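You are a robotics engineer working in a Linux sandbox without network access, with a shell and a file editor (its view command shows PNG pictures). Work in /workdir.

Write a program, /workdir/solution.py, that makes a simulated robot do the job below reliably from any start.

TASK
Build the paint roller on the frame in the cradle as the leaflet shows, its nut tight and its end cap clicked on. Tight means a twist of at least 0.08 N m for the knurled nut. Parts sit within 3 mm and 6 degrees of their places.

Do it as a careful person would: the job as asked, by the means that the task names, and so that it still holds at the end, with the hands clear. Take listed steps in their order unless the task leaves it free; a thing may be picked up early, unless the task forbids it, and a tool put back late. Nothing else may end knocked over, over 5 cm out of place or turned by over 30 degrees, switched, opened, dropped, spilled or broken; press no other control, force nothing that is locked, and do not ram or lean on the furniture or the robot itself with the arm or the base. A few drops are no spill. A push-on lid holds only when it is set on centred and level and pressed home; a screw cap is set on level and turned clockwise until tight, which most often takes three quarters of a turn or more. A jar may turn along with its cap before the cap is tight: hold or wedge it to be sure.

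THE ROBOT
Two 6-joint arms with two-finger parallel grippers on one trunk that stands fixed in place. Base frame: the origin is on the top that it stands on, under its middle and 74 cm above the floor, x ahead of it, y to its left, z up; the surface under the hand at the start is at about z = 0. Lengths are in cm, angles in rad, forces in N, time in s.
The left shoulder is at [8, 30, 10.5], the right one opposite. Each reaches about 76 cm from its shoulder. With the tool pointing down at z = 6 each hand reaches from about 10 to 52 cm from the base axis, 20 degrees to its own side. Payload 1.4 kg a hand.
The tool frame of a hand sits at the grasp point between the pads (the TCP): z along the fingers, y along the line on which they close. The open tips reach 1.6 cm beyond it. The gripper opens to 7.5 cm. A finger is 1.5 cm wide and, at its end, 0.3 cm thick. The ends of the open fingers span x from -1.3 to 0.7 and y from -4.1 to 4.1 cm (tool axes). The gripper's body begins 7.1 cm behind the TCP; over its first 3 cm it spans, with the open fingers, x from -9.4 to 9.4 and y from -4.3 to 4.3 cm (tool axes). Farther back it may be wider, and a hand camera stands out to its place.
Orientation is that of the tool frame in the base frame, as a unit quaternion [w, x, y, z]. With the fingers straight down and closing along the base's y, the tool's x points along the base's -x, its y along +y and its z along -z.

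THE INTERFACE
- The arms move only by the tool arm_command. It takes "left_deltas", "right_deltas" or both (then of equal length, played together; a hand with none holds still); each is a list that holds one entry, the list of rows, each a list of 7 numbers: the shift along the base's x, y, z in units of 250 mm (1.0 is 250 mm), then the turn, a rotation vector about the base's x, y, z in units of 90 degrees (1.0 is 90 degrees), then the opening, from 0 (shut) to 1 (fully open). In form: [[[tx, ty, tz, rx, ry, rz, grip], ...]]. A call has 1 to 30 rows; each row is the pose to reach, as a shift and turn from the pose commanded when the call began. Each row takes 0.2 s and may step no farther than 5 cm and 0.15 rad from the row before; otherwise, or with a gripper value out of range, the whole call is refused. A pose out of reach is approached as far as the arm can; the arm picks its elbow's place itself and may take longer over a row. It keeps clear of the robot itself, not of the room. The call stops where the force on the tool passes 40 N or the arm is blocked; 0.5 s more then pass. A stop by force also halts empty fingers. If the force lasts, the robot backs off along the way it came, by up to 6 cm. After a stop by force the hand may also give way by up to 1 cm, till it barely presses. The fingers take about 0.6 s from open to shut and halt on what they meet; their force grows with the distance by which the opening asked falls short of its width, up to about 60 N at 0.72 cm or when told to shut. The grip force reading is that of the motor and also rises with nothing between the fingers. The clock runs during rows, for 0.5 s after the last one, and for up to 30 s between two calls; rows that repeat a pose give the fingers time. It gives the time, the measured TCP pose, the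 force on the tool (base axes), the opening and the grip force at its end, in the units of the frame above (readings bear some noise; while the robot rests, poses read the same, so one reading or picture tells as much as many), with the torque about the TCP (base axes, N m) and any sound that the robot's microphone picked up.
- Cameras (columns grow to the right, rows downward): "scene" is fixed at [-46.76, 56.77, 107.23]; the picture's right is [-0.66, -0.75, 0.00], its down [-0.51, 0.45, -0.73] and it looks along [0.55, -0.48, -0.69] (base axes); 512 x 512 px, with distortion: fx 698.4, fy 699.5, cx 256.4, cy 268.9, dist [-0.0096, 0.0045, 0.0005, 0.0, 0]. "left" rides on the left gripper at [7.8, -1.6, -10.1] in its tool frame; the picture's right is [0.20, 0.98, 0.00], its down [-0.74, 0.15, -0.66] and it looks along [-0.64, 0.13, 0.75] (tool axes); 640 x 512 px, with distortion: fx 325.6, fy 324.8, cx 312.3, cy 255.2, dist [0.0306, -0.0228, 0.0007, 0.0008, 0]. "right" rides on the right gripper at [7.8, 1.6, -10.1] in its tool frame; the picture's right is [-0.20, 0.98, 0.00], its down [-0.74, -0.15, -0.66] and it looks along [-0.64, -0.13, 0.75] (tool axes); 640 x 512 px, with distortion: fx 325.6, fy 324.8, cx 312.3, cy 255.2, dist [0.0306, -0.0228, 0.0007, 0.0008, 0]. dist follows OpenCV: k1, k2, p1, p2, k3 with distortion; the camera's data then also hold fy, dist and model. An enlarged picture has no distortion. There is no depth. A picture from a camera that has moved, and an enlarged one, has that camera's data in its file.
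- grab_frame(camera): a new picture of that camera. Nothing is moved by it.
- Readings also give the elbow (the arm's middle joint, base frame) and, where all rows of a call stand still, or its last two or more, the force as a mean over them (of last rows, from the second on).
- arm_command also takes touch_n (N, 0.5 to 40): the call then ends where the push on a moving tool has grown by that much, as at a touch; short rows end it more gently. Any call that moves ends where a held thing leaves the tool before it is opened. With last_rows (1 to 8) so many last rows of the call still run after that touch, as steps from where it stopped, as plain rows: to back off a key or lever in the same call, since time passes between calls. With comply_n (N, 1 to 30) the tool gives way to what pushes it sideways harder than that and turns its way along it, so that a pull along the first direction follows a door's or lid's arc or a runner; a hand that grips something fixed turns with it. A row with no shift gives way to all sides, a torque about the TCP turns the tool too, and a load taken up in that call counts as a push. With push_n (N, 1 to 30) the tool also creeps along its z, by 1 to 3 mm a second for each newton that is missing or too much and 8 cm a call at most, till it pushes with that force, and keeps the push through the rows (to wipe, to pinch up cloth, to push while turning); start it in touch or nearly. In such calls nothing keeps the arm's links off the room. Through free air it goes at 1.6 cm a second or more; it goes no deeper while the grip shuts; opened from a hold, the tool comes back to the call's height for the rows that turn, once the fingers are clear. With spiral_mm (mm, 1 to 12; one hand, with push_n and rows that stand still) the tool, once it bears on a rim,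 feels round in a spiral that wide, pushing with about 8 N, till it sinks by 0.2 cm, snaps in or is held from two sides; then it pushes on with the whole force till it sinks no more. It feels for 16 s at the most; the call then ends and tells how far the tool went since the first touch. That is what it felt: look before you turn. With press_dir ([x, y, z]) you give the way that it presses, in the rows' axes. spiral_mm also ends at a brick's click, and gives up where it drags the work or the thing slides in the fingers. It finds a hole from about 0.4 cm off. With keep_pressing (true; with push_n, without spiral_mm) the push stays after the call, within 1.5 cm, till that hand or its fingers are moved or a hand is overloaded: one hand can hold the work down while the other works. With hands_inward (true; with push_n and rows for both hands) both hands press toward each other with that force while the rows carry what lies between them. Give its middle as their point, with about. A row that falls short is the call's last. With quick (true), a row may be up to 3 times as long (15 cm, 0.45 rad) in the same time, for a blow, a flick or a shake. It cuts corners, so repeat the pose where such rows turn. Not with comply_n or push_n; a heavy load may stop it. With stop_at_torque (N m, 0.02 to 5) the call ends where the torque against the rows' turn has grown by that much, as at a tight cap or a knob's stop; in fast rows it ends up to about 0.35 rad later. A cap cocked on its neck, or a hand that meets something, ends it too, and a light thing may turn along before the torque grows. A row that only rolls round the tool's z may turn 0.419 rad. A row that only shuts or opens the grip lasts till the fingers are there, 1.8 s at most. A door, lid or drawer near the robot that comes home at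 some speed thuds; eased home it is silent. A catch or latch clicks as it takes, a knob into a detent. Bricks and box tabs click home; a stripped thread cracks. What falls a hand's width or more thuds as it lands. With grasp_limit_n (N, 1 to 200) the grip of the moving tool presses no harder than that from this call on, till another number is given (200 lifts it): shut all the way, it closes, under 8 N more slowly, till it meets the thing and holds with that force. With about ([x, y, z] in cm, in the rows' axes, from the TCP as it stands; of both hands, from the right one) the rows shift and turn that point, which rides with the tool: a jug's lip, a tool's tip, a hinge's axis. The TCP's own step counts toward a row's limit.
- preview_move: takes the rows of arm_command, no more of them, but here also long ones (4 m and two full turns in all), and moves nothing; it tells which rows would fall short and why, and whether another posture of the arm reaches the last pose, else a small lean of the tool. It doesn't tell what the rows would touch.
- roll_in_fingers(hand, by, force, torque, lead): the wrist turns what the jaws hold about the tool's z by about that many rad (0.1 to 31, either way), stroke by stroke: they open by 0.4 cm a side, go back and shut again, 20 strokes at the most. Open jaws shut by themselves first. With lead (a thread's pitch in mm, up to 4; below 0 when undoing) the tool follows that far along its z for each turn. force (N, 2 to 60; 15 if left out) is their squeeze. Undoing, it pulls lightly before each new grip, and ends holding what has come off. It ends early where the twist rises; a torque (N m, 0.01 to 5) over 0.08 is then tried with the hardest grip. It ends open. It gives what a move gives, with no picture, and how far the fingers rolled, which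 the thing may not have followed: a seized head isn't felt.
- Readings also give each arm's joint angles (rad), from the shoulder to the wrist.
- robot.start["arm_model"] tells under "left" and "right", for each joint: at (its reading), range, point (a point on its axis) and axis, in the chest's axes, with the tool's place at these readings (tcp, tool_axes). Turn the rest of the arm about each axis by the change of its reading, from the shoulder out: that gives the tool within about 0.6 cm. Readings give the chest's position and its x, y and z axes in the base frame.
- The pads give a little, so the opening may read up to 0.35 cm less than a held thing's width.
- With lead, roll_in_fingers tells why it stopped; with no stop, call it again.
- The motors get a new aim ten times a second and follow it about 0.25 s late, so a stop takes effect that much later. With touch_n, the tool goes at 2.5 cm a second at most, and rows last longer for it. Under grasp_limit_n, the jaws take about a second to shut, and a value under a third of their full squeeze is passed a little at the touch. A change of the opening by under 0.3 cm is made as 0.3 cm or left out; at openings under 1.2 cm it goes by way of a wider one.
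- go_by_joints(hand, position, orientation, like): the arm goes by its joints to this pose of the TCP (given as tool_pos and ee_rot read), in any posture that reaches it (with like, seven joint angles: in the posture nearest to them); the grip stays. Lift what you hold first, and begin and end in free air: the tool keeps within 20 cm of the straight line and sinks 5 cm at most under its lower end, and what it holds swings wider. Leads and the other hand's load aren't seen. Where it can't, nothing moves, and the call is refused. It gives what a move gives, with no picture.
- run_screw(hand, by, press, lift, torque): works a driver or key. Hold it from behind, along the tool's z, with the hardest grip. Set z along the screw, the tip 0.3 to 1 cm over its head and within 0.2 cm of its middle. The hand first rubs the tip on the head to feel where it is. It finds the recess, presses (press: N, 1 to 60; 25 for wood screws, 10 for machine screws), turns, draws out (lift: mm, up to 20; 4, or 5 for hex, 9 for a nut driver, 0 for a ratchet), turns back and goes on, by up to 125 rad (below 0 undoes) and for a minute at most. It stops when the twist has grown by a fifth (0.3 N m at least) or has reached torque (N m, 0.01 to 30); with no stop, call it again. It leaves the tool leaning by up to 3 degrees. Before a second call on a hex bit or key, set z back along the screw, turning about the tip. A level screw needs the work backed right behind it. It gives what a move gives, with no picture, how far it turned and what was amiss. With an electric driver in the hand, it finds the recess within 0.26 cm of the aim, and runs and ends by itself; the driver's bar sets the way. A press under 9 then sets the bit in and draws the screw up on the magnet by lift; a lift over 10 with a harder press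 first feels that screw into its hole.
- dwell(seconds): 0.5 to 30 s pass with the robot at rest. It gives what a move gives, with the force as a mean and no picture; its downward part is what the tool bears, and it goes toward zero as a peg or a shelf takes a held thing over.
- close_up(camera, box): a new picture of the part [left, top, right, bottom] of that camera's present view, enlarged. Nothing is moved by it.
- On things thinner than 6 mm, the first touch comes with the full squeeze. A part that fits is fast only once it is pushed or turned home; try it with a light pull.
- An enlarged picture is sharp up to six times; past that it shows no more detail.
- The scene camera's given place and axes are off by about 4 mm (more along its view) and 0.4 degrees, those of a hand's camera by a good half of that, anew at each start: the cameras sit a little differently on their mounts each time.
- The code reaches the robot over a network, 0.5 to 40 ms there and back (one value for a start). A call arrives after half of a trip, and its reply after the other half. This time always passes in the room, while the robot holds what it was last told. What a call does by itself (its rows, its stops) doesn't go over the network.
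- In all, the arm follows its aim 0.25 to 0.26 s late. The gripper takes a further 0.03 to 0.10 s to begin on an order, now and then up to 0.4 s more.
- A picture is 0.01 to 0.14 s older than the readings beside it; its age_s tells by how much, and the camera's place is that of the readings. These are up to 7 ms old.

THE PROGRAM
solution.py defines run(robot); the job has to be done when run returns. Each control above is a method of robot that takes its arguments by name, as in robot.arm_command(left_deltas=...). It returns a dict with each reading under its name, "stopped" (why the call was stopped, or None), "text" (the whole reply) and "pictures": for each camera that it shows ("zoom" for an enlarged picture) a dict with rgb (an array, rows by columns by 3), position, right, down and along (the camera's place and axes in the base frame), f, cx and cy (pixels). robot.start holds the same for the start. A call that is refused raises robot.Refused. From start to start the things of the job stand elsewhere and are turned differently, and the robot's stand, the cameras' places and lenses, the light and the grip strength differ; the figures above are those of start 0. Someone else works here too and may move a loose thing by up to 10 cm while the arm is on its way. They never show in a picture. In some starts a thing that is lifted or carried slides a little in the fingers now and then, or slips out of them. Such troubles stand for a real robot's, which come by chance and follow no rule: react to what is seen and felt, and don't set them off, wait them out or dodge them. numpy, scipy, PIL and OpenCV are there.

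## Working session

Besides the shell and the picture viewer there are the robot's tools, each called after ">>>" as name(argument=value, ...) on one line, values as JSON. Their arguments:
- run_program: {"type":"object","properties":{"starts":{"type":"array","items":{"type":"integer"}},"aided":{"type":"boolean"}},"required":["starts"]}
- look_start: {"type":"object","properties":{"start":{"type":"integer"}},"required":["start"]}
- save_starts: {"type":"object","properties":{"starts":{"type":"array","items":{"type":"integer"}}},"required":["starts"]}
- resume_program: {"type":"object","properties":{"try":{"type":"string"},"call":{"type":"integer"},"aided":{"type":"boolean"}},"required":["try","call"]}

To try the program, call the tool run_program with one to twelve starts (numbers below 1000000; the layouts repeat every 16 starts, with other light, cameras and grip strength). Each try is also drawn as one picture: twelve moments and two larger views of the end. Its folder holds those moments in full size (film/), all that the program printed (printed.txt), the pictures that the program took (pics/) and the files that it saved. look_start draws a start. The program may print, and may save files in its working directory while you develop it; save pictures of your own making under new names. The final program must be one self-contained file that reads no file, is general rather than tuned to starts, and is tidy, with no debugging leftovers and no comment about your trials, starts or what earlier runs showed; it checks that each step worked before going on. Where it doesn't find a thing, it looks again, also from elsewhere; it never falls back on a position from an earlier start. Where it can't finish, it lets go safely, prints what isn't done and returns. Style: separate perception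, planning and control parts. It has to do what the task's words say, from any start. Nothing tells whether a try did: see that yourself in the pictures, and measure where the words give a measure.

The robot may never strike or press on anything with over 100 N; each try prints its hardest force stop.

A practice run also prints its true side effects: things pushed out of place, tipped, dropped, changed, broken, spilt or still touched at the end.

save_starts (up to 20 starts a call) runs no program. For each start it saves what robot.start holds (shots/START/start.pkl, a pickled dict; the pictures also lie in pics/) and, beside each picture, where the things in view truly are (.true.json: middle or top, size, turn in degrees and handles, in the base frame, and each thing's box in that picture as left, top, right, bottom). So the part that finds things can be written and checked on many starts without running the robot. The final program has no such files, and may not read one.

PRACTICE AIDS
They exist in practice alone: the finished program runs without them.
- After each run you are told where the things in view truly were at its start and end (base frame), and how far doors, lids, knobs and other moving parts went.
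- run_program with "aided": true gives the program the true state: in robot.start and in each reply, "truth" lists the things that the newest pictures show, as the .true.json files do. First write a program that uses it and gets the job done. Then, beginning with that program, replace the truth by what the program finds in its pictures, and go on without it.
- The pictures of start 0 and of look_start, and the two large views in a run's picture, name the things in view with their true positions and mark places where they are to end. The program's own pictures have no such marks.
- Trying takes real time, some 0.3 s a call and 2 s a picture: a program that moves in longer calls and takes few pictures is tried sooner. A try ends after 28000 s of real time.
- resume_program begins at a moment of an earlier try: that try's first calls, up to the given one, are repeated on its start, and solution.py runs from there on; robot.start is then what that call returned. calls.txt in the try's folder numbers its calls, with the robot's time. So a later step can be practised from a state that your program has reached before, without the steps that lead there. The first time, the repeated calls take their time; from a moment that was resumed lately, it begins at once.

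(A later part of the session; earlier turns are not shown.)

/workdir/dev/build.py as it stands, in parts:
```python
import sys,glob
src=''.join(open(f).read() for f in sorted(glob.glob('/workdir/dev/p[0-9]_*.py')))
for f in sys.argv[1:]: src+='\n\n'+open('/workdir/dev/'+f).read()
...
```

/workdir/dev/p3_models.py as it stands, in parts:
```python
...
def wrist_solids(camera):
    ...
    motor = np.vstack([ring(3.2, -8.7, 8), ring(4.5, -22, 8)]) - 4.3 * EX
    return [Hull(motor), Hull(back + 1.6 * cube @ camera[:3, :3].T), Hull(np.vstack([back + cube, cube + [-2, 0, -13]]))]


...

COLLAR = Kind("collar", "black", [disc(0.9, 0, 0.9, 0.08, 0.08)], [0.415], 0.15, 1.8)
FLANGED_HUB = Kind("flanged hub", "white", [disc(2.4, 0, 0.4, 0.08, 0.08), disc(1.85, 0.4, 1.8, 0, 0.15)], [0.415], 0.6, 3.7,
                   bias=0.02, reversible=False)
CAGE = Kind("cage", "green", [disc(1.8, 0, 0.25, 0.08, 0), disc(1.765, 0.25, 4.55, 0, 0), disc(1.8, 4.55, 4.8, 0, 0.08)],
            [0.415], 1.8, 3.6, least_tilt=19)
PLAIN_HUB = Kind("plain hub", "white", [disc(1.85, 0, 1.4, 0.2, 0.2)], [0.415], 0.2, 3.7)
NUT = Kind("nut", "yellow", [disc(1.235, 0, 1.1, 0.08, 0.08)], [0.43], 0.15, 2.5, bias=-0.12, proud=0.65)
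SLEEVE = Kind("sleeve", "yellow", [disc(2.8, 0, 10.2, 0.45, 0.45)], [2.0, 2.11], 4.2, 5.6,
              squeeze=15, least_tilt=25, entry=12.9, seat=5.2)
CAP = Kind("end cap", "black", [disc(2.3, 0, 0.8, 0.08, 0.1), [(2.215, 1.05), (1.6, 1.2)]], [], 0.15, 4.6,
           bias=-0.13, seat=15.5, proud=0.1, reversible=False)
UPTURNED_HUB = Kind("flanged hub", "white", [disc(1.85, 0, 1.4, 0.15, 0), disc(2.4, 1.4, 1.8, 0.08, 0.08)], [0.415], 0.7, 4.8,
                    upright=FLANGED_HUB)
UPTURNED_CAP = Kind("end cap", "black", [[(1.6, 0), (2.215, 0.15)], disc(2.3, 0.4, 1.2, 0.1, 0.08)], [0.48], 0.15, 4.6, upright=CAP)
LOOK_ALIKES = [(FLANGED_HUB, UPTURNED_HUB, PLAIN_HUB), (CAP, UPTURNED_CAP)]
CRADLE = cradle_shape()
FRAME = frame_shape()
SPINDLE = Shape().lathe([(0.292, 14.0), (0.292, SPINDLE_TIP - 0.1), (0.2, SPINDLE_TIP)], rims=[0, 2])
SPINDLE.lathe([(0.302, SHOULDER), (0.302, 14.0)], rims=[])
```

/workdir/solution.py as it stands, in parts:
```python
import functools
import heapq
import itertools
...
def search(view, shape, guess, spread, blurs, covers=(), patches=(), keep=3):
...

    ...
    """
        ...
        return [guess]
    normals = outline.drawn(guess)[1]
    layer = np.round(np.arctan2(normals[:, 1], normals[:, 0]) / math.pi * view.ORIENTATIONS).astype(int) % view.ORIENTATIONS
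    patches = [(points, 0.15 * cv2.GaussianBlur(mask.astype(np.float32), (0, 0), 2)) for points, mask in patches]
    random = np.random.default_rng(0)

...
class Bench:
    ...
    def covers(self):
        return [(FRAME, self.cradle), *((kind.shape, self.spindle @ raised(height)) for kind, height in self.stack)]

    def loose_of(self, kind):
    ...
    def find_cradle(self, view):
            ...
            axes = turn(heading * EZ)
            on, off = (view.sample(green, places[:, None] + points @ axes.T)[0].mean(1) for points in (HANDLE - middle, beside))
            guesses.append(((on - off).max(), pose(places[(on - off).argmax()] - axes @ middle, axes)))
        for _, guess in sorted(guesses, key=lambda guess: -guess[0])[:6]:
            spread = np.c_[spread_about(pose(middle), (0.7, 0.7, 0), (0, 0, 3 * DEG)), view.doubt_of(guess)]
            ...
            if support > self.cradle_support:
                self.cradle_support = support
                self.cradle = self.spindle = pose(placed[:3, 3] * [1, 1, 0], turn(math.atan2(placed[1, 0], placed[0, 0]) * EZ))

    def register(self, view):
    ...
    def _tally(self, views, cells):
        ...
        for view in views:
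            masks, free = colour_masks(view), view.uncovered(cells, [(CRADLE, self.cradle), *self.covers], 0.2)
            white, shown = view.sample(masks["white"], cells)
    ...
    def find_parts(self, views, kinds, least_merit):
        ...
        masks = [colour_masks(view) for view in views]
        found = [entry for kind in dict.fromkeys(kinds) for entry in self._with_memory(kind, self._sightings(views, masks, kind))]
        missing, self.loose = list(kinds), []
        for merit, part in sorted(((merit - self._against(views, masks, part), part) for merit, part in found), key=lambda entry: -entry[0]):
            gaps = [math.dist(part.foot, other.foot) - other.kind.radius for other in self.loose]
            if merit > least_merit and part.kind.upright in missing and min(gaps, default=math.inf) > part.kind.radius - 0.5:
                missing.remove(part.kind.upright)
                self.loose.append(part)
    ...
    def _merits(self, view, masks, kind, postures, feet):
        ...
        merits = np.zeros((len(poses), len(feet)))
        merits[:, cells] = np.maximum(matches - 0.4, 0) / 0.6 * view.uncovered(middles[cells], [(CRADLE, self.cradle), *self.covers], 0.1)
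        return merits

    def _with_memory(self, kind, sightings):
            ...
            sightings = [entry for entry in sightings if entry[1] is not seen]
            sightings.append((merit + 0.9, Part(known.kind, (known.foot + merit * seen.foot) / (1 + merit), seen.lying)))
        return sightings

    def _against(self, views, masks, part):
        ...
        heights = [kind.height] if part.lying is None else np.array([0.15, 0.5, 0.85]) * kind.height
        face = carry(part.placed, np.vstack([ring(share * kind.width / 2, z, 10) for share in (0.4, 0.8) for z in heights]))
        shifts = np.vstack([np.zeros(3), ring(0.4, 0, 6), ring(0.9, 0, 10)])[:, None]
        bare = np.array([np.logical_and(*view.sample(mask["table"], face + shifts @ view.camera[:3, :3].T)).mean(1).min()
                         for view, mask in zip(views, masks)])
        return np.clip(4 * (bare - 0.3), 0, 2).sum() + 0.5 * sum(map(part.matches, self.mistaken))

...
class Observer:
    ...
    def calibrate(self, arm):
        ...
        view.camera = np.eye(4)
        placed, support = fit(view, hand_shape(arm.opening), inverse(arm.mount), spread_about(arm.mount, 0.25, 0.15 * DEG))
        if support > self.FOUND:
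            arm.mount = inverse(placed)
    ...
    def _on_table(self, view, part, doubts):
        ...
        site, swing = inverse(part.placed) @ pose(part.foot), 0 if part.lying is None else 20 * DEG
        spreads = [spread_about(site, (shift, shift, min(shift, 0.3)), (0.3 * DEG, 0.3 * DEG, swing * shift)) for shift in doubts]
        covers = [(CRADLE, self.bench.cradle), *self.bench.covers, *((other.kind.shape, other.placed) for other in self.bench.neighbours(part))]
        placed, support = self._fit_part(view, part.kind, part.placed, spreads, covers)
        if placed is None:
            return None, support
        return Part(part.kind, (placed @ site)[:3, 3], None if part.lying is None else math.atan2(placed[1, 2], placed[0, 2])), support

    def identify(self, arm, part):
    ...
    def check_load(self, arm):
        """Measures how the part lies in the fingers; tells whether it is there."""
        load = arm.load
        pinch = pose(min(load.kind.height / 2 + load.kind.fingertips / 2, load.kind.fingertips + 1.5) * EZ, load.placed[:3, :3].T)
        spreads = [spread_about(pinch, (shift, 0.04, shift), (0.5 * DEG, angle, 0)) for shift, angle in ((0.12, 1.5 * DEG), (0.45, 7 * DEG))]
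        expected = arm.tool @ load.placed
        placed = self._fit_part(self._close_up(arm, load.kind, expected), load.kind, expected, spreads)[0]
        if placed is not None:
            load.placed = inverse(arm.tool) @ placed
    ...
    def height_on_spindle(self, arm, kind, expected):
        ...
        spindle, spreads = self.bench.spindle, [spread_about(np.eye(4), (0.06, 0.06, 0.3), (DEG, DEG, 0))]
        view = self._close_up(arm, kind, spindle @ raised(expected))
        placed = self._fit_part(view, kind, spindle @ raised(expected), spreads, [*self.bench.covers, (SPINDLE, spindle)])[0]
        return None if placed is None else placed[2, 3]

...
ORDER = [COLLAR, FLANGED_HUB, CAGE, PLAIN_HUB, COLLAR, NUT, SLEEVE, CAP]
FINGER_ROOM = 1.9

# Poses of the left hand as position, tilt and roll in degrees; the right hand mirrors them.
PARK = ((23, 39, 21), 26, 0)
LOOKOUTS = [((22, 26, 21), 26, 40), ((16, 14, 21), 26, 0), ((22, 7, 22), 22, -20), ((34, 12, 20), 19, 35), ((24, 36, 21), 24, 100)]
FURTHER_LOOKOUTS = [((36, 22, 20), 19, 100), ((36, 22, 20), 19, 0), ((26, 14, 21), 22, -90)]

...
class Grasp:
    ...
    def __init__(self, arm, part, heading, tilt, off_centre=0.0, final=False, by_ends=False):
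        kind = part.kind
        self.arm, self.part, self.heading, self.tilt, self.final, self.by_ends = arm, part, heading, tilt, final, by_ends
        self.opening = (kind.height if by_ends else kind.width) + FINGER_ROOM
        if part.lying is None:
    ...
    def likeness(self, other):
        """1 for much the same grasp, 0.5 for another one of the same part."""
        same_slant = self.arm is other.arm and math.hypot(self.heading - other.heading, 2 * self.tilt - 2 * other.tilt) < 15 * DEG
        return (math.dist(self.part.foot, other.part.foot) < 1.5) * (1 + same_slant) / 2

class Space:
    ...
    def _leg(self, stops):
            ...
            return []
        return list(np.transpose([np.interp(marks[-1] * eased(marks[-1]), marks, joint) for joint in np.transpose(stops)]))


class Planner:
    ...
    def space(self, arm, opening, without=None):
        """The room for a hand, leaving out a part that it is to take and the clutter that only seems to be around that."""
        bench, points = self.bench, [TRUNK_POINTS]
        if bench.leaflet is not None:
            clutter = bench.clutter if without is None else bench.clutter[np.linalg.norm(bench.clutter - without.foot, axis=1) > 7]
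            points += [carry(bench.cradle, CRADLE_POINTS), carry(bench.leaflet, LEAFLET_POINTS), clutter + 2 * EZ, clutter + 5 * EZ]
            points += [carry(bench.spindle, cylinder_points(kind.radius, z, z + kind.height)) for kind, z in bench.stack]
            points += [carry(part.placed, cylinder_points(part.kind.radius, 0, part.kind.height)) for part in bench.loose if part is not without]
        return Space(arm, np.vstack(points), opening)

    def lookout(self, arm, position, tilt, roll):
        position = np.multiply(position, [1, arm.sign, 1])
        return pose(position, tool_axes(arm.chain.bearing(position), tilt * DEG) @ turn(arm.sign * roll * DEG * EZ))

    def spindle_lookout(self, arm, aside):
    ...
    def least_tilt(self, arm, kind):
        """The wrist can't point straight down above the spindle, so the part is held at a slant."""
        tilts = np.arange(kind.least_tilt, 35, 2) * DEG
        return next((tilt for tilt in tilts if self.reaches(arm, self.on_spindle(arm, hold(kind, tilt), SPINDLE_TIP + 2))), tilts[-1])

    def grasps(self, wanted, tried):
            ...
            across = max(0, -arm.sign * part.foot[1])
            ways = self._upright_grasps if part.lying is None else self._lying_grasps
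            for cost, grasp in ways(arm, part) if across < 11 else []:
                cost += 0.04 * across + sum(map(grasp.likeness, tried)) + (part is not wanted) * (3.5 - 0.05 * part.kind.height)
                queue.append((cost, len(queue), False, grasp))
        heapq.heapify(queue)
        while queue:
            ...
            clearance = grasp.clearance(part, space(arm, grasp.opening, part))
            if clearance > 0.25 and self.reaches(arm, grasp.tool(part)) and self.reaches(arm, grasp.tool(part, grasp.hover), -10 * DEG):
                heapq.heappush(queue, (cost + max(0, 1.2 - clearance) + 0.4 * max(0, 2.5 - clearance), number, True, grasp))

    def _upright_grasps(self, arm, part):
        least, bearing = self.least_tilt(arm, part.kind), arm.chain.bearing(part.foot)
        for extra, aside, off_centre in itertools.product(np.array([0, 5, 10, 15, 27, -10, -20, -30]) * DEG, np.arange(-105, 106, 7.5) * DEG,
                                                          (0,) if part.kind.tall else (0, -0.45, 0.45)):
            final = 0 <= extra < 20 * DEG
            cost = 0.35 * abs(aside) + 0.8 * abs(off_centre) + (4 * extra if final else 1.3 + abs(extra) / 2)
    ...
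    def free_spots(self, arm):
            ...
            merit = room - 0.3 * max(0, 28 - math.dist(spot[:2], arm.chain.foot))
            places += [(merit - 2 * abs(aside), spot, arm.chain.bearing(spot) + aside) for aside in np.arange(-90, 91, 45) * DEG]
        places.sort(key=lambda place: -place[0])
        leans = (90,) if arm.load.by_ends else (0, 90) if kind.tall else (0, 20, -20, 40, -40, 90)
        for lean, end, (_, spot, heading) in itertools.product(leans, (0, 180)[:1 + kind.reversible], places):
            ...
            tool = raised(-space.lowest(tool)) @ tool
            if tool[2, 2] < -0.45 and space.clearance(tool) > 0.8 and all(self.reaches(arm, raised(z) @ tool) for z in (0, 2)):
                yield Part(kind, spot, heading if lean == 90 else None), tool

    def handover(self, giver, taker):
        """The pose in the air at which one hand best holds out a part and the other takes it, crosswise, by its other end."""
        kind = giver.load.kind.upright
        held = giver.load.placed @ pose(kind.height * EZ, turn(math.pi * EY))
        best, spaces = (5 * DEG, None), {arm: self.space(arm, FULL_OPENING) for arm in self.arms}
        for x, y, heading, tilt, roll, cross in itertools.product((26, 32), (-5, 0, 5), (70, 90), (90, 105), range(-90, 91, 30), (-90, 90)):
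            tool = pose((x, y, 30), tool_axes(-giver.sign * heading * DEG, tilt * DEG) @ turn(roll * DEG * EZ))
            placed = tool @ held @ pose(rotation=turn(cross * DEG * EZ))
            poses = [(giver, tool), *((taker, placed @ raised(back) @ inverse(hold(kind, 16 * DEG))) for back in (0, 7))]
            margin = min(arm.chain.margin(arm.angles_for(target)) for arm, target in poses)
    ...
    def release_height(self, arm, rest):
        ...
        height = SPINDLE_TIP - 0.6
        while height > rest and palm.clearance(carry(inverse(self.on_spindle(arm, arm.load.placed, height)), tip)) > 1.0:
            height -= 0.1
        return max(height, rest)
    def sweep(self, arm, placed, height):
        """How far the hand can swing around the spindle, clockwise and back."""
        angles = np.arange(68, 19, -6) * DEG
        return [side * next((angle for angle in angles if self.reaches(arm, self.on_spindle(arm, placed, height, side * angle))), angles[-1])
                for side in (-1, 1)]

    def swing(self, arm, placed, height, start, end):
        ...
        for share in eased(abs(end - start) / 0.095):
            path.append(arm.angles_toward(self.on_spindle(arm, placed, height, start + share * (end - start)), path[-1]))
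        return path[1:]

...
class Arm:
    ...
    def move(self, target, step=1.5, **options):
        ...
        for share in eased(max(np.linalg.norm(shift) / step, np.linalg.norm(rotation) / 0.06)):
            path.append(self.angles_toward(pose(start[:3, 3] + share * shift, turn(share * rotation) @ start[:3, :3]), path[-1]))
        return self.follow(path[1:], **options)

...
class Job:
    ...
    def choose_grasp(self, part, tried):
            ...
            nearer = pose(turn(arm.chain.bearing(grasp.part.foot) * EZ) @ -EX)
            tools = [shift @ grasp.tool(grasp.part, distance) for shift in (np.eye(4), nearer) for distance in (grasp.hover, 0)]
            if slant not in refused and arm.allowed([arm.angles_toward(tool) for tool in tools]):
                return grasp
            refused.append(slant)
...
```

View /tmp/a.png

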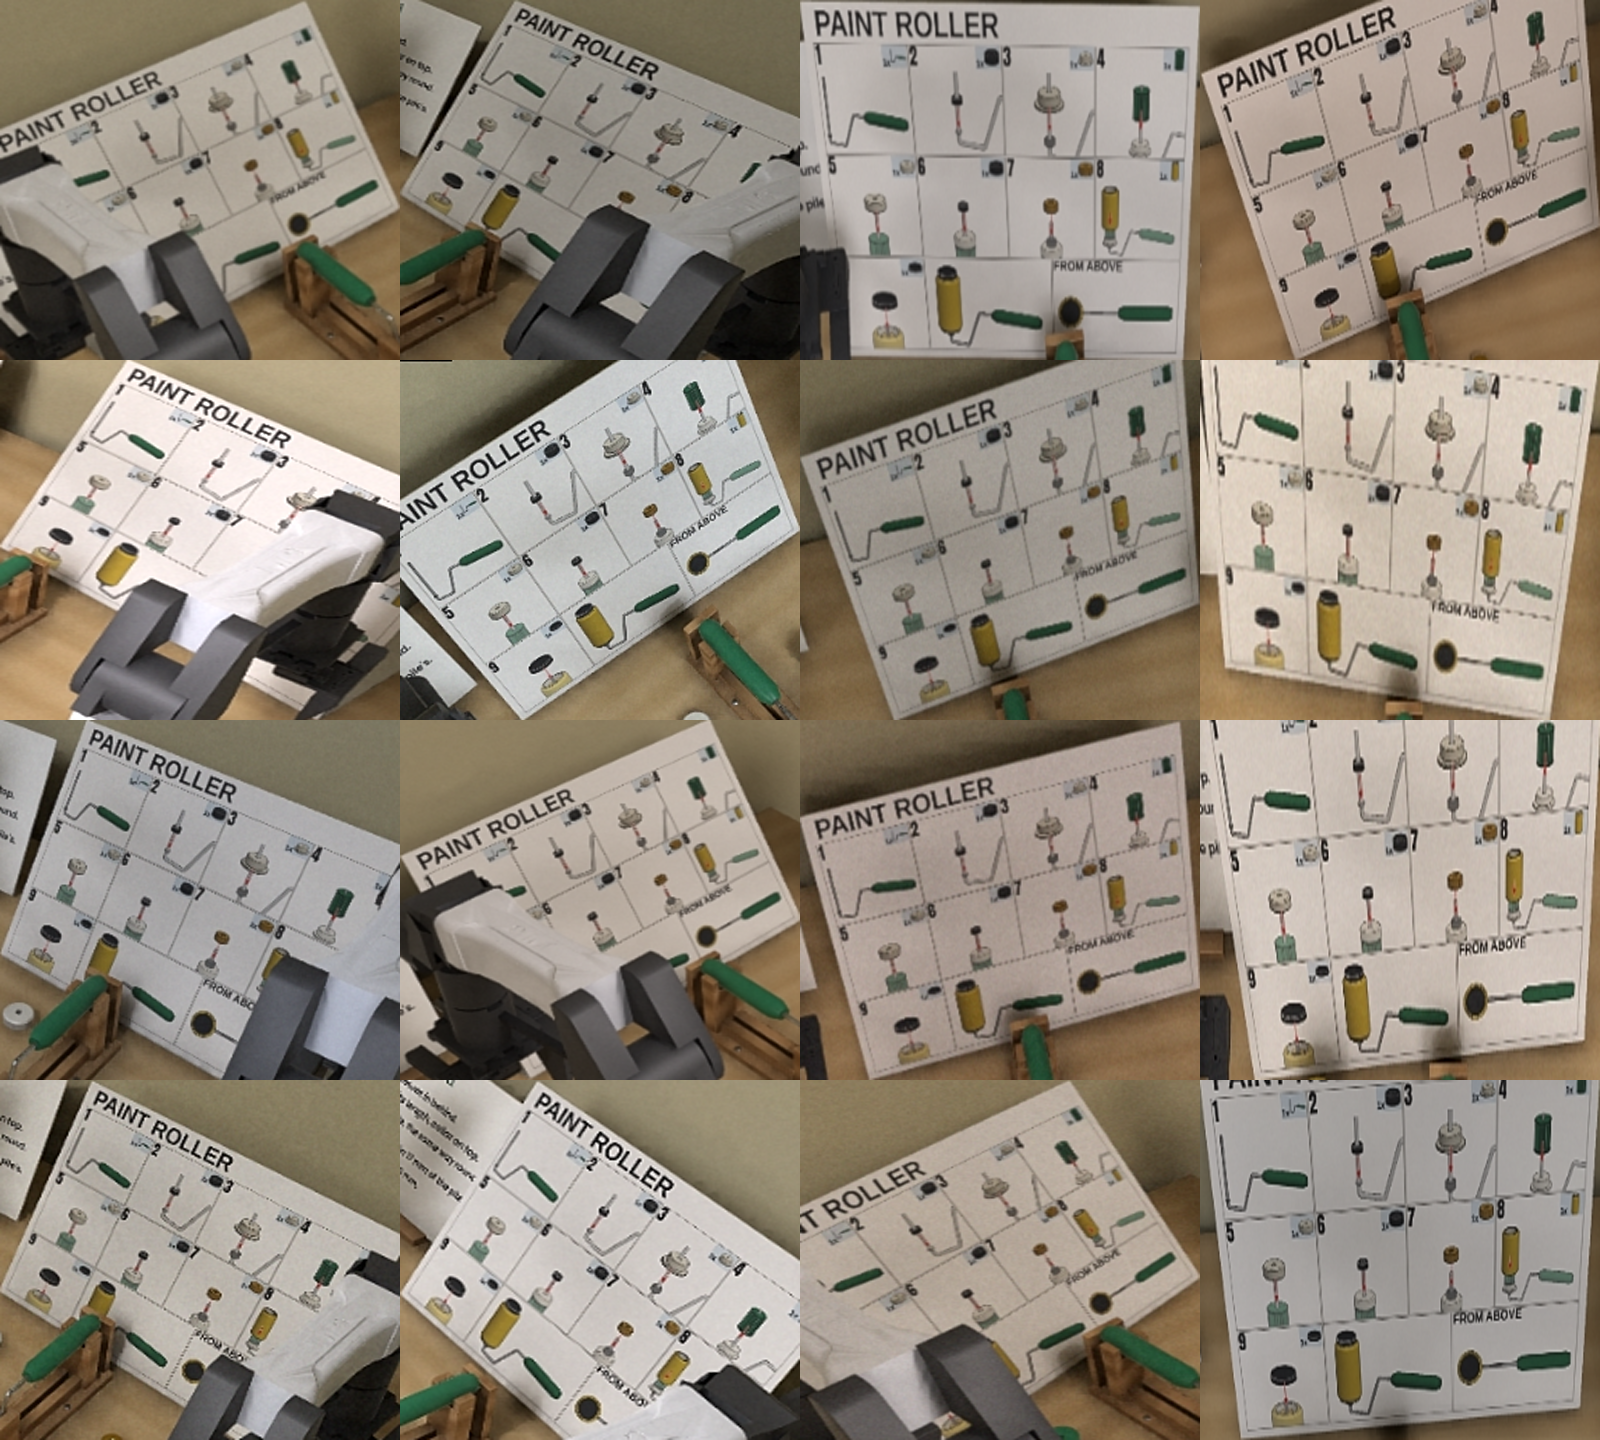

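```bash
cd /workdir && mkdir -p old/v6 && cp dev/p[0-9]_*.py old/v6/ && cat > /tmp/e7.py <<'E'
def sub(f, old, new):
    p='/workdir/dev/'+f+'.py'; s=open(p).read(); assert s.count(old)==1,(f,s.count(old),old); open(p,'w').write(s.replace(old,new))
sub('p0_geometry','import functools\n','''"""Builds the paint roller on the frame in the cradle, in the leaflet's order.

Perception fits edge models of the cradle, the spindle and the parts to the pictures; the cradle also
tells where each hand truly is.  Planning chooses grasps and free ways, control moves the soft arms
along them, and the job puts on one part after another, checking each step and repeating what fails.
"""

import functools
''')
sub('p2_vision','''    normals = outline.drawn(guess)[1]
    layer = np.round(np.arctan2(normals[:, 1], normals[:, 0]) / math.pi * view.ORIENTATIONS).astype(int) % view.ORIENTATIONS
''','''    normals = outline.drawn(guess)[1]
    directions = np.arctan2(normals[:, 1], normals[:, 0])
    layer = np.round(directions / math.pi * view.ORIENTATIONS).astype(int) % view.ORIENTATIONS
''')
sub('p3_models','''    return [Hull(motor), Hull(back + 1.6 * cube @ camera[:3, :3].T), Hull(np.vstack([back + cube, cube + [-2, 0, -13]]))]
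''','''    stalk = np.vstack([back + cube, cube + [-2, 0, -13]])
    return [Hull(motor), Hull(back + 1.6 * cube @ camera[:3, :3].T), Hull(stalk)]
''')
s=open('/workdir/dev/p3_models.py').read()
a,b=s.index('COLLAR = Kind('),s.index('LOOK_ALIKES')
s=s[:a]+'''COLLAR = Kind("collar", "black", [disc(0.9, 0, 0.9, 0.08, 0.08)],
              openings=[0.415], fingertips=0.15, width=1.8)
FLANGED_HUB = Kind("flanged hub", "white", [disc(2.4, 0, 0.4, 0.08, 0.08), disc(1.85, 0.4, 1.8, 0, 0.15)],
                   openings=[0.415], fingertips=0.6, width=3.7, bias=0.02, reversible=False)
CAGE = Kind("cage", "green", [disc(1.8, 0, 0.25, 0.08, 0), disc(1.765, 0.25, 4.55, 0, 0), disc(1.8, 4.55, 4.8, 0, 0.08)],
            openings=[0.415], fingertips=1.8, width=3.6, least_tilt=19)
PLAIN_HUB = Kind("plain hub", "white", [disc(1.85, 0, 1.4, 0.2, 0.2)],
                 openings=[0.415], fingertips=0.2, width=3.7)
NUT = Kind("nut", "yellow", [disc(1.235, 0, 1.1, 0.08, 0.08)],
           openings=[0.43], fingertips=0.15, width=2.5, bias=-0.12, proud=0.65)
SLEEVE = Kind("sleeve", "yellow", [disc(2.8, 0, 10.2, 0.45, 0.45)],
              openings=[2.0, 2.11], fingertips=4.2, width=5.6, squeeze=15, least_tilt=25, entry=12.9, seat=5.2)
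CAP = Kind("end cap", "black", [disc(2.3, 0, 0.8, 0.08, 0.1), [(2.215, 1.05), (1.6, 1.2)]],
           openings=[], fingertips=0.15, width=4.6, bias=-0.13, seat=15.5, proud=0.1, reversible=False)
UPTURNED_HUB = Kind("flanged hub", "white", [disc(1.85, 0, 1.4, 0.15, 0), disc(2.4, 1.4, 1.8, 0.08, 0.08)],
                    openings=[0.415], fingertips=0.7, width=4.8, upright=FLANGED_HUB)
UPTURNED_CAP = Kind("end cap", "black", [[(1.6, 0), (2.215, 0.15)], disc(2.3, 0.4, 1.2, 0.1, 0.08)],
                    openings=[0.48], fingertips=0.15, width=4.6, upright=CAP)
'''+s[b:]
s=s.replace('''CAGE = Kind("cage", "green", [disc(1.8, 0, 0.25, 0.08, 0), disc(1.765, 0.25, 4.55, 0, 0), disc(1.8, 4.55, 4.8, 0, 0.08)],
''','''CAGE = Kind("cage", "green",
            [disc(1.8, 0, 0.25, 0.08, 0), disc(1.765, 0.25, 4.55, 0, 0), disc(1.8, 4.55, 4.8, 0, 0.08)],
''')
open('/workdir/dev/p3_models.py','w').write(s)
# bench
sub('p4_bench','''        return [(FRAME, self.cradle), *((kind.shape, self.spindle @ raised(height)) for kind, height in self.stack)]
''','''        """What may hide the cradle, as shapes with their poses."""
        return [(FRAME, self.cradle), *((kind.shape, self.spindle @ raised(height)) for kind, height in self.stack)]

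    @property
    def fixtures(self):
        """What may hide the table."""
        return [(CRADLE, self.cradle), *self.covers]
''')
sub('p4_bench','''            on, off = (view.sample(green, places[:, None] + points @ axes.T)[0].mean(1) for points in (HANDLE - middle, beside))
''','''            on, off = (view.sample(green, places[:, None] + points @ axes.T)[0].mean(1)
                       for points in (HANDLE - middle, beside))
''')
sub('p4_bench','''                self.cradle_support = support
                self.cradle = self.spindle = pose(placed[:3, 3] * [1, 1, 0], turn(math.atan2(placed[1, 0], placed[0, 0]) * EZ))
''','''                self.cradle_support, heading = support, math.atan2(placed[1, 0], placed[0, 0])
                self.cradle = self.spindle = pose(placed[:3, 3] * [1, 1, 0], turn(heading * EZ))
''')
sub('p4_bench','view.uncovered(cells, [(CRADLE, self.cradle), *self.covers], 0.2)','view.uncovered(cells, self.fixtures, 0.2)')
sub('p4_bench','''        found = [entry for kind in dict.fromkeys(kinds) for entry in self._with_memory(kind, self._sightings(views, masks, kind))]
        missing, self.loose = list(kinds), []
        for merit, part in sorted(((merit - self._against(views, masks, part), part) for merit, part in found), key=lambda entry: -entry[0]):
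            gaps = [math.dist(part.foot, other.foot) - other.kind.radius for other in self.loose]
            if merit > least_merit and part.kind.upright in missing and min(gaps, default=math.inf) > part.kind.radius - 0.5:
''','''        found = [(merit - self._against(views, masks, part), part) for kind in dict.fromkeys(kinds)
                 for merit, part in self._with_memory(kind, self._sightings(views, masks, kind))]
        missing, self.loose = list(kinds), []
        for merit, part in sorted(found, key=lambda entry: -entry[0]):
            apart = all(math.dist(part.foot, other.foot) - other.kind.radius > part.kind.radius - 0.5
                        for other in self.loose)
            if merit > least_merit and part.kind.upright in missing and apart:
''')
sub('p4_bench','''        merits[:, cells] = np.maximum(matches - 0.4, 0) / 0.6 * view.uncovered(middles[cells], [(CRADLE, self.cradle), *self.covers], 0.1)
''','''        merits[:, cells] = np.maximum(matches - 0.4, 0) / 0.6 * view.uncovered(middles[cells], self.fixtures, 0.1)
''')
sub('p4_bench','''            sightings.append((merit + 0.9, Part(known.kind, (known.foot + merit * seen.foot) / (1 + merit), seen.lying)))
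''','''            foot = (known.foot + merit * seen.foot) / (1 + merit)
            sightings.append((merit + 0.9, Part(known.kind, foot, seen.lying)))
''')
sub('p4_bench','''        face = carry(part.placed, np.vstack([ring(share * kind.width / 2, z, 10) for share in (0.4, 0.8) for z in heights]))
        shifts = np.vstack([np.zeros(3), ring(0.4, 0, 6), ring(0.9, 0, 10)])[:, None]
        bare = np.array([np.logical_and(*view.sample(mask["table"], face + shifts @ view.camera[:3, :3].T)).mean(1).min()
                         for view, mask in zip(views, masks)])
        return np.clip(4 * (bare - 0.3), 0, 2).sum()''','''        rings = [ring(share * kind.width / 2, z, 10) for share in (0.4, 0.8) for z in heights]
        face = carry(part.placed, np.vstack(rings))
        shifts = np.vstack([np.zeros(3), ring(0.4, 0, 6), ring(0.9, 0, 10)])[:, None]
        bare = [np.logical_and(*view.sample(mask["table"], face + shifts @ view.camera[:3, :3].T)).mean(1).min()
                for view, mask in zip(views, masks)]
        return np.clip(4 * (np.array(bare) - 0.3), 0, 2).sum()''')
# observer
sub('p5_observer','''        placed, support = fit(view, hand_shape(arm.opening), inverse(arm.mount), spread_about(arm.mount, 0.25, 0.15 * DEG))
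''','''        spread = spread_about(arm.mount, 0.25, 0.15 * DEG)
        placed, support = fit(view, hand_shape(arm.opening), inverse(arm.mount), spread)
''')
sub('p5_observer','''        spreads = [spread_about(site, (shift, shift, min(shift, 0.3)), (0.3 * DEG, 0.3 * DEG, swing * shift)) for shift in doubts]
        covers = [(CRADLE, self.bench.cradle), *self.bench.covers, *((other.kind.shape, other.placed) for other in self.bench.neighbours(part))]
''','''        spreads = [spread_about(site, (shift, shift, min(shift, 0.3)), (0.3 * DEG, 0.3 * DEG, swing * shift))
                   for shift in doubts]
        covers = [*self.bench.fixtures, *((other.kind.shape, other.placed) for other in self.bench.neighbours(part))]
''')
sub('p5_observer','''        return Part(part.kind, (placed @ site)[:3, 3], None if part.lying is None else math.atan2(placed[1, 2], placed[0, 2])), support
''','''        lying = None if part.lying is None else math.atan2(placed[1, 2], placed[0, 2])
        return Part(part.kind, (placed @ site)[:3, 3], lying), support
''')
sub('p5_observer','''        load = arm.load
        pinch = pose(min(load.kind.height / 2 + load.kind.fingertips / 2, load.kind.fingertips + 1.5) * EZ, load.placed[:3, :3].T)
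        spreads = [spread_about(pinch, (shift, 0.04, shift), (0.5 * DEG, angle, 0)) for shift, angle in ((0.12, 1.5 * DEG), (0.45, 7 * DEG))]
        expected = arm.tool @ load.placed
        placed = self._fit_part(self._close_up(arm, load.kind, expected), load.kind, expected, spreads)[0]
''','''        load, kind = arm.load, arm.load.kind
        pinch = pose(min(kind.height / 2 + kind.fingertips / 2, kind.fingertips + 1.5) * EZ, load.placed[:3, :3].T)
        spreads = [spread_about(pinch, (shift, 0.04, shift), (0.5 * DEG, angle, 0))
                   for shift, angle in ((0.12, 1.5 * DEG), (0.45, 7 * DEG))]
        expected = arm.tool @ load.placed
        placed = self._fit_part(self._close_up(arm, kind, expected), kind, expected, spreads)[0]
''')
sub('p5_observer','''        view = self._close_up(arm, kind, spindle @ raised(expected))
        placed = self._fit_part(view, kind, spindle @ raised(expected), spreads, [*self.bench.covers, (SPINDLE, spindle)])[0]
''','''        seated, covers = spindle @ raised(expected), [*self.bench.covers, (SPINDLE, spindle)]
        placed = self._fit_part(self._close_up(arm, kind, seated), kind, seated, spreads, covers)[0]
''')
# planning
sub('p6_planning','((22, 7, 22), 22, -20), ((34, 12, 20), 19, 35), ((24','((22, 7, 22), 22, -20),\n            ((34, 12, 20), 19, 35), ((24')
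sub('p6_planning','''        self.arm, self.part, self.heading, self.tilt, self.final, self.by_ends = arm, part, heading, tilt, final, by_ends
''','''        self.arm, self.part, self.heading, self.tilt = arm, part, heading, tilt
        self.final, self.by_ends = final, by_ends
''')
sub('p6_planning','''        same_slant = self.arm is other.arm and math.hypot(self.heading - other.heading, 2 * self.tilt - 2 * other.tilt) < 15 * DEG
''','''        difference = math.hypot(self.heading - other.heading, 2 * self.tilt - 2 * other.tilt)
        same_slant = self.arm is other.arm and difference < 15 * DEG
''')
sub('p6_planning','''        return list(np.transpose([np.interp(marks[-1] * eased(marks[-1]), marks, joint) for joint in np.transpose(stops)]))
''','''        steps = marks[-1] * eased(marks[-1])
        return list(np.transpose([np.interp(steps, marks, joint) for joint in np.transpose(stops)]))
''')
sub('p6_planning','''        """The room for a hand, leaving out a part that it is to take and the clutter that only seems to be around that."""
''','''        """The room for a hand, without a part that it is to take and the clutter that seems to be around that."""
''')
sub('p6_planning','''            clutter = bench.clutter if without is None else bench.clutter[np.linalg.norm(bench.clutter - without.foot, axis=1) > 7]
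            points += [carry(bench.cradle, CRADLE_POINTS), carry(bench.leaflet, LEAFLET_POINTS), clutter + 2 * EZ, clutter + 5 * EZ]
            points += [carry(bench.spindle, cylinder_points(kind.radius, z, z + kind.height)) for kind, z in bench.stack]
            points += [carry(part.placed, cylinder_points(part.kind.radius, 0, part.kind.height)) for part in bench.loose if part is not without]
''','''            clutter = bench.clutter
            if without is not None:
                clutter = clutter[np.linalg.norm(clutter - without.foot, axis=1) > 7]
            points += [carry(bench.cradle, CRADLE_POINTS), carry(bench.leaflet, LEAFLET_POINTS)]
            points += [clutter + 2 * EZ, clutter + 5 * EZ]
            points += [carry(bench.spindle, cylinder_points(kind.radius, z, z + kind.height))
                       for kind, z in bench.stack]
            points += [carry(part.placed, cylinder_points(part.kind.radius, 0, part.kind.height))
                       for part in bench.loose if part is not without]
''')
sub('p6_planning','''        tilts = np.arange(kind.least_tilt, 35, 2) * DEG
        return next((tilt for tilt in tilts if self.reaches(arm, self.on_spindle(arm, hold(kind, tilt), SPINDLE_TIP + 2))), tilts[-1])
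''','''        for tilt in np.arange(kind.least_tilt, 35, 2) * DEG:
            if self.reaches(arm, self.on_spindle(arm, hold(kind, tilt), SPINDLE_TIP + 2)):
                break
        return tilt
''')
sub('p6_planning','''            ways = self._upright_grasps if part.lying is None else self._lying_grasps
            for cost, grasp in ways(arm, part) if across < 11 else []:
                cost += 0.04 * across + sum(map(grasp.likeness, tried)) + (part is not wanted) * (3.5 - 0.05 * part.kind.height)
                queue.append((cost, len(queue), False, grasp))
''','''            detour = 0 if part is wanted else 3.5 - 0.05 * part.kind.height
            ways = self._upright_grasps if part.lying is None else self._lying_grasps
            for cost, grasp in ways(arm, part) if across < 11 else []:
                cost += 0.04 * across + sum(map(grasp.likeness, tried)) + detour
                queue.append((cost, len(queue), False, grasp))
''')
sub('p6_planning','''            if clearance > 0.25 and self.reaches(arm, grasp.tool(part)) and self.reaches(arm, grasp.tool(part, grasp.hover), -10 * DEG):
                heapq.heappush(queue, (cost + max(0, 1.2 - clearance) + 0.4 * max(0, 2.5 - clearance), number, True, grasp))
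''','''            if (clearance > 0.25 and self.reaches(arm, grasp.tool(part))
                    and self.reaches(arm, grasp.tool(part, grasp.hover), -10 * DEG)):
                cost += max(0, 1.2 - clearance) + 0.4 * max(0, 2.5 - clearance)
                heapq.heappush(queue, (cost, number, True, grasp))
''')
sub('p6_planning','''        for extra, aside, off_centre in itertools.product(np.array([0, 5, 10, 15, 27, -10, -20, -30]) * DEG, np.arange(-105, 106, 7.5) * DEG,
                                                          (0,) if part.kind.tall else (0, -0.45, 0.45)):
''','''        extras, asides = np.array([0, 5, 10, 15, 27, -10, -20, -30]) * DEG, np.arange(-105, 106, 7.5) * DEG
        for extra, aside, off_centre in itertools.product(extras, asides, (0,) if part.kind.tall else (0, -0.45, 0.45)):
''')
sub('p6_planning','''            places += [(merit - 2 * abs(aside), spot, arm.chain.bearing(spot) + aside) for aside in np.arange(-90, 91, 45) * DEG]
''','''            places += [(merit - 2 * abs(aside), spot, arm.chain.bearing(spot) + aside)
                       for aside in np.arange(-90, 91, 45) * DEG]
''')
sub('p6_planning','''            if tool[2, 2] < -0.45 and space.clearance(tool) > 0.8 and all(self.reaches(arm, raised(z) @ tool) for z in (0, 2)):
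''','''            if (tool[2, 2] < -0.45 and space.clearance(tool) > 0.8
                    and all(self.reaches(arm, raised(z) @ tool) for z in (0, 2))):
''')
sub('p6_planning','''        """The pose in the air at which one hand best holds out a part and the other takes it, crosswise, by its other end."""
''','''        """The poses of a hand and its part at which the other hand best takes that, crosswise, by its other end."""
''')
sub('p6_planning','''        for x, y, heading, tilt, roll, cross in itertools.product((26, 32), (-5, 0, 5), (70, 90), (90, 105), range(-90, 91, 30), (-90, 90)):
''','''        grip = inverse(hold(kind, HANDOVER_TILT))
        choices = itertools.product((26, 32), (-5, 0, 5), (70, 90), (90, 105), range(-90, 91, 30), (-90, 90))
        for x, y, heading, tilt, roll, cross in choices:
''')
sub('p6_planning','placed @ raised(back) @ inverse(hold(kind, 16 * DEG)))','placed @ raised(back) @ grip)')
sub('p6_planning','FINGER_ROOM = 1.9\n','FINGER_ROOM = 1.9\nHANDOVER_TILT = 16 * DEG\n')
sub('p8_job','inverse(hold(kind, 16 * DEG))','inverse(hold(kind, HANDOVER_TILT))')
sub('p6_planning','''        while height > rest and palm.clearance(carry(inverse(self.on_spindle(arm, arm.load.placed, height)), tip)) > 1.0:
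''','''        while height > rest and palm.clearance(carry(inverse(self.on_spindle(arm, arm.load.placed, height)), tip)) > 1:
''')
sub('p6_planning','''        angles = np.arange(68, 19, -6) * DEG
        return [side * next((angle for angle in angles if self.reaches(arm, self.on_spindle(arm, placed, height, side * angle))), angles[-1])
                for side in (-1, 1)]
''','''        def farthest(side):
            for angle in side * np.arange(68, 19, -6) * DEG:
                if self.reaches(arm, self.on_spindle(arm, placed, height, angle)):
                    break
            return angle

        return farthest(-1), farthest(1)
''')
sub('p6_planning','''            path.append(arm.angles_toward(self.on_spindle(arm, placed, height, start + share * (end - start)), path[-1]))
''','''            tool = self.on_spindle(arm, placed, height, start + share * (end - start))
            path.append(arm.angles_toward(tool, path[-1]))
''')
sub('p7_control','''            path.append(self.angles_toward(pose(start[:3, 3] + share * shift, turn(share * rotation) @ start[:3, :3]), path[-1]))
''','''            tool = pose(start[:3, 3] + share * shift, turn(share * rotation) @ start[:3, :3])
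            path.append(self.angles_toward(tool, path[-1]))
''')
sub('p8_job','''            tools = [shift @ grasp.tool(grasp.part, distance) for shift in (np.eye(4), nearer) for distance in (grasp.hover, 0)]
''','''            tools = [shift @ grasp.tool(grasp.part, distance)
                     for shift in (np.eye(4), nearer) for distance in (grasp.hover, 0)]
''')
sub('p8_job','''            path = arm.allowed([arm.angles_toward(raised(height) @ tool) for height in (2, 0)]) and self.route(raised(2) @ tool)
            if path:
                self.go(raised(2) @ tool, path)
''','''            above = raised(2) @ tool
            path = arm.allowed([arm.angles_toward(above), arm.angles_toward(tool)]) and self.route(above)
            if path:
                self.go(above, path)
''')
sub('p8_job','''                resisted = bool(arm.follow(planner.swing(arm, placed, height - 0.2, start, end), stop_at_torque=0.07)) or arm.torque > 0.13
''','''                stopped = arm.follow(planner.swing(arm, placed, height - 0.2, start, end), stop_at_torque=0.07)
                resisted = bool(stopped) or arm.torque > 0.13
''')
E
python3 /tmp/e7.py && awk 'length>120{print FILENAME": "FNR": "length}' dev/p[0-9]_*.py; python3 dev/build.py log.py; cat > dev/lint.py <<'E'
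import ast,builtins,symtable,sys,re,collections
src=open('/workdir/solution.py').read(); t=ast.parse(src)
top=symtable.symtable(src,'s','exec'); G={s.get_name() for s in top.get_symbols() if s.is_assigned() or s.is_imported() or s.is_namespace()}|set(dir(builtins))
def walk(tb):
    for s in tb.get_symbols():
        if s.is_global() and s.is_referenced() and s.get_name() not in G: print('UNDEFINED',tb.get_name(),s.get_name())
    for c in tb.get_children(): walk(c)
walk(top)
words=collections.Counter(re.findall(r'\w+',src))
for n in ast.walk(t):
    if isinstance(n,(ast.FunctionDef,ast.ClassDef)) and words[n.name]<2: print('UNUSED',n.name)
    if isinstance(n,ast.Attribute) and isinstance(n.ctx,ast.Store) and words[n.attr]<2: print('UNUSED attr',n.attr)
    if isinstance(n,ast.FunctionDef):
        st={x.id for x in ast.walk(n) if isinstance(x,ast.Name) and isinstance(x.ctx,ast.Store)}|{a.arg for a in n.args.args}
        ld={x.id for x in ast.walk(n) if isinstance(x,ast.Name) and isinstance(x.ctx,ast.Load)}
        for v in st-ld-{'_','self'}: print('UNUSED local',n.name,v)
for g in G-set(dir(builtins)):
    if words[g]<2: print('UNUSED global',g)
E
python3 dev/build.py; python3 dev/lint.py; python3 dev/build.py log.py
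```

```text
1992 lines
1913 lines
1992 lines
```

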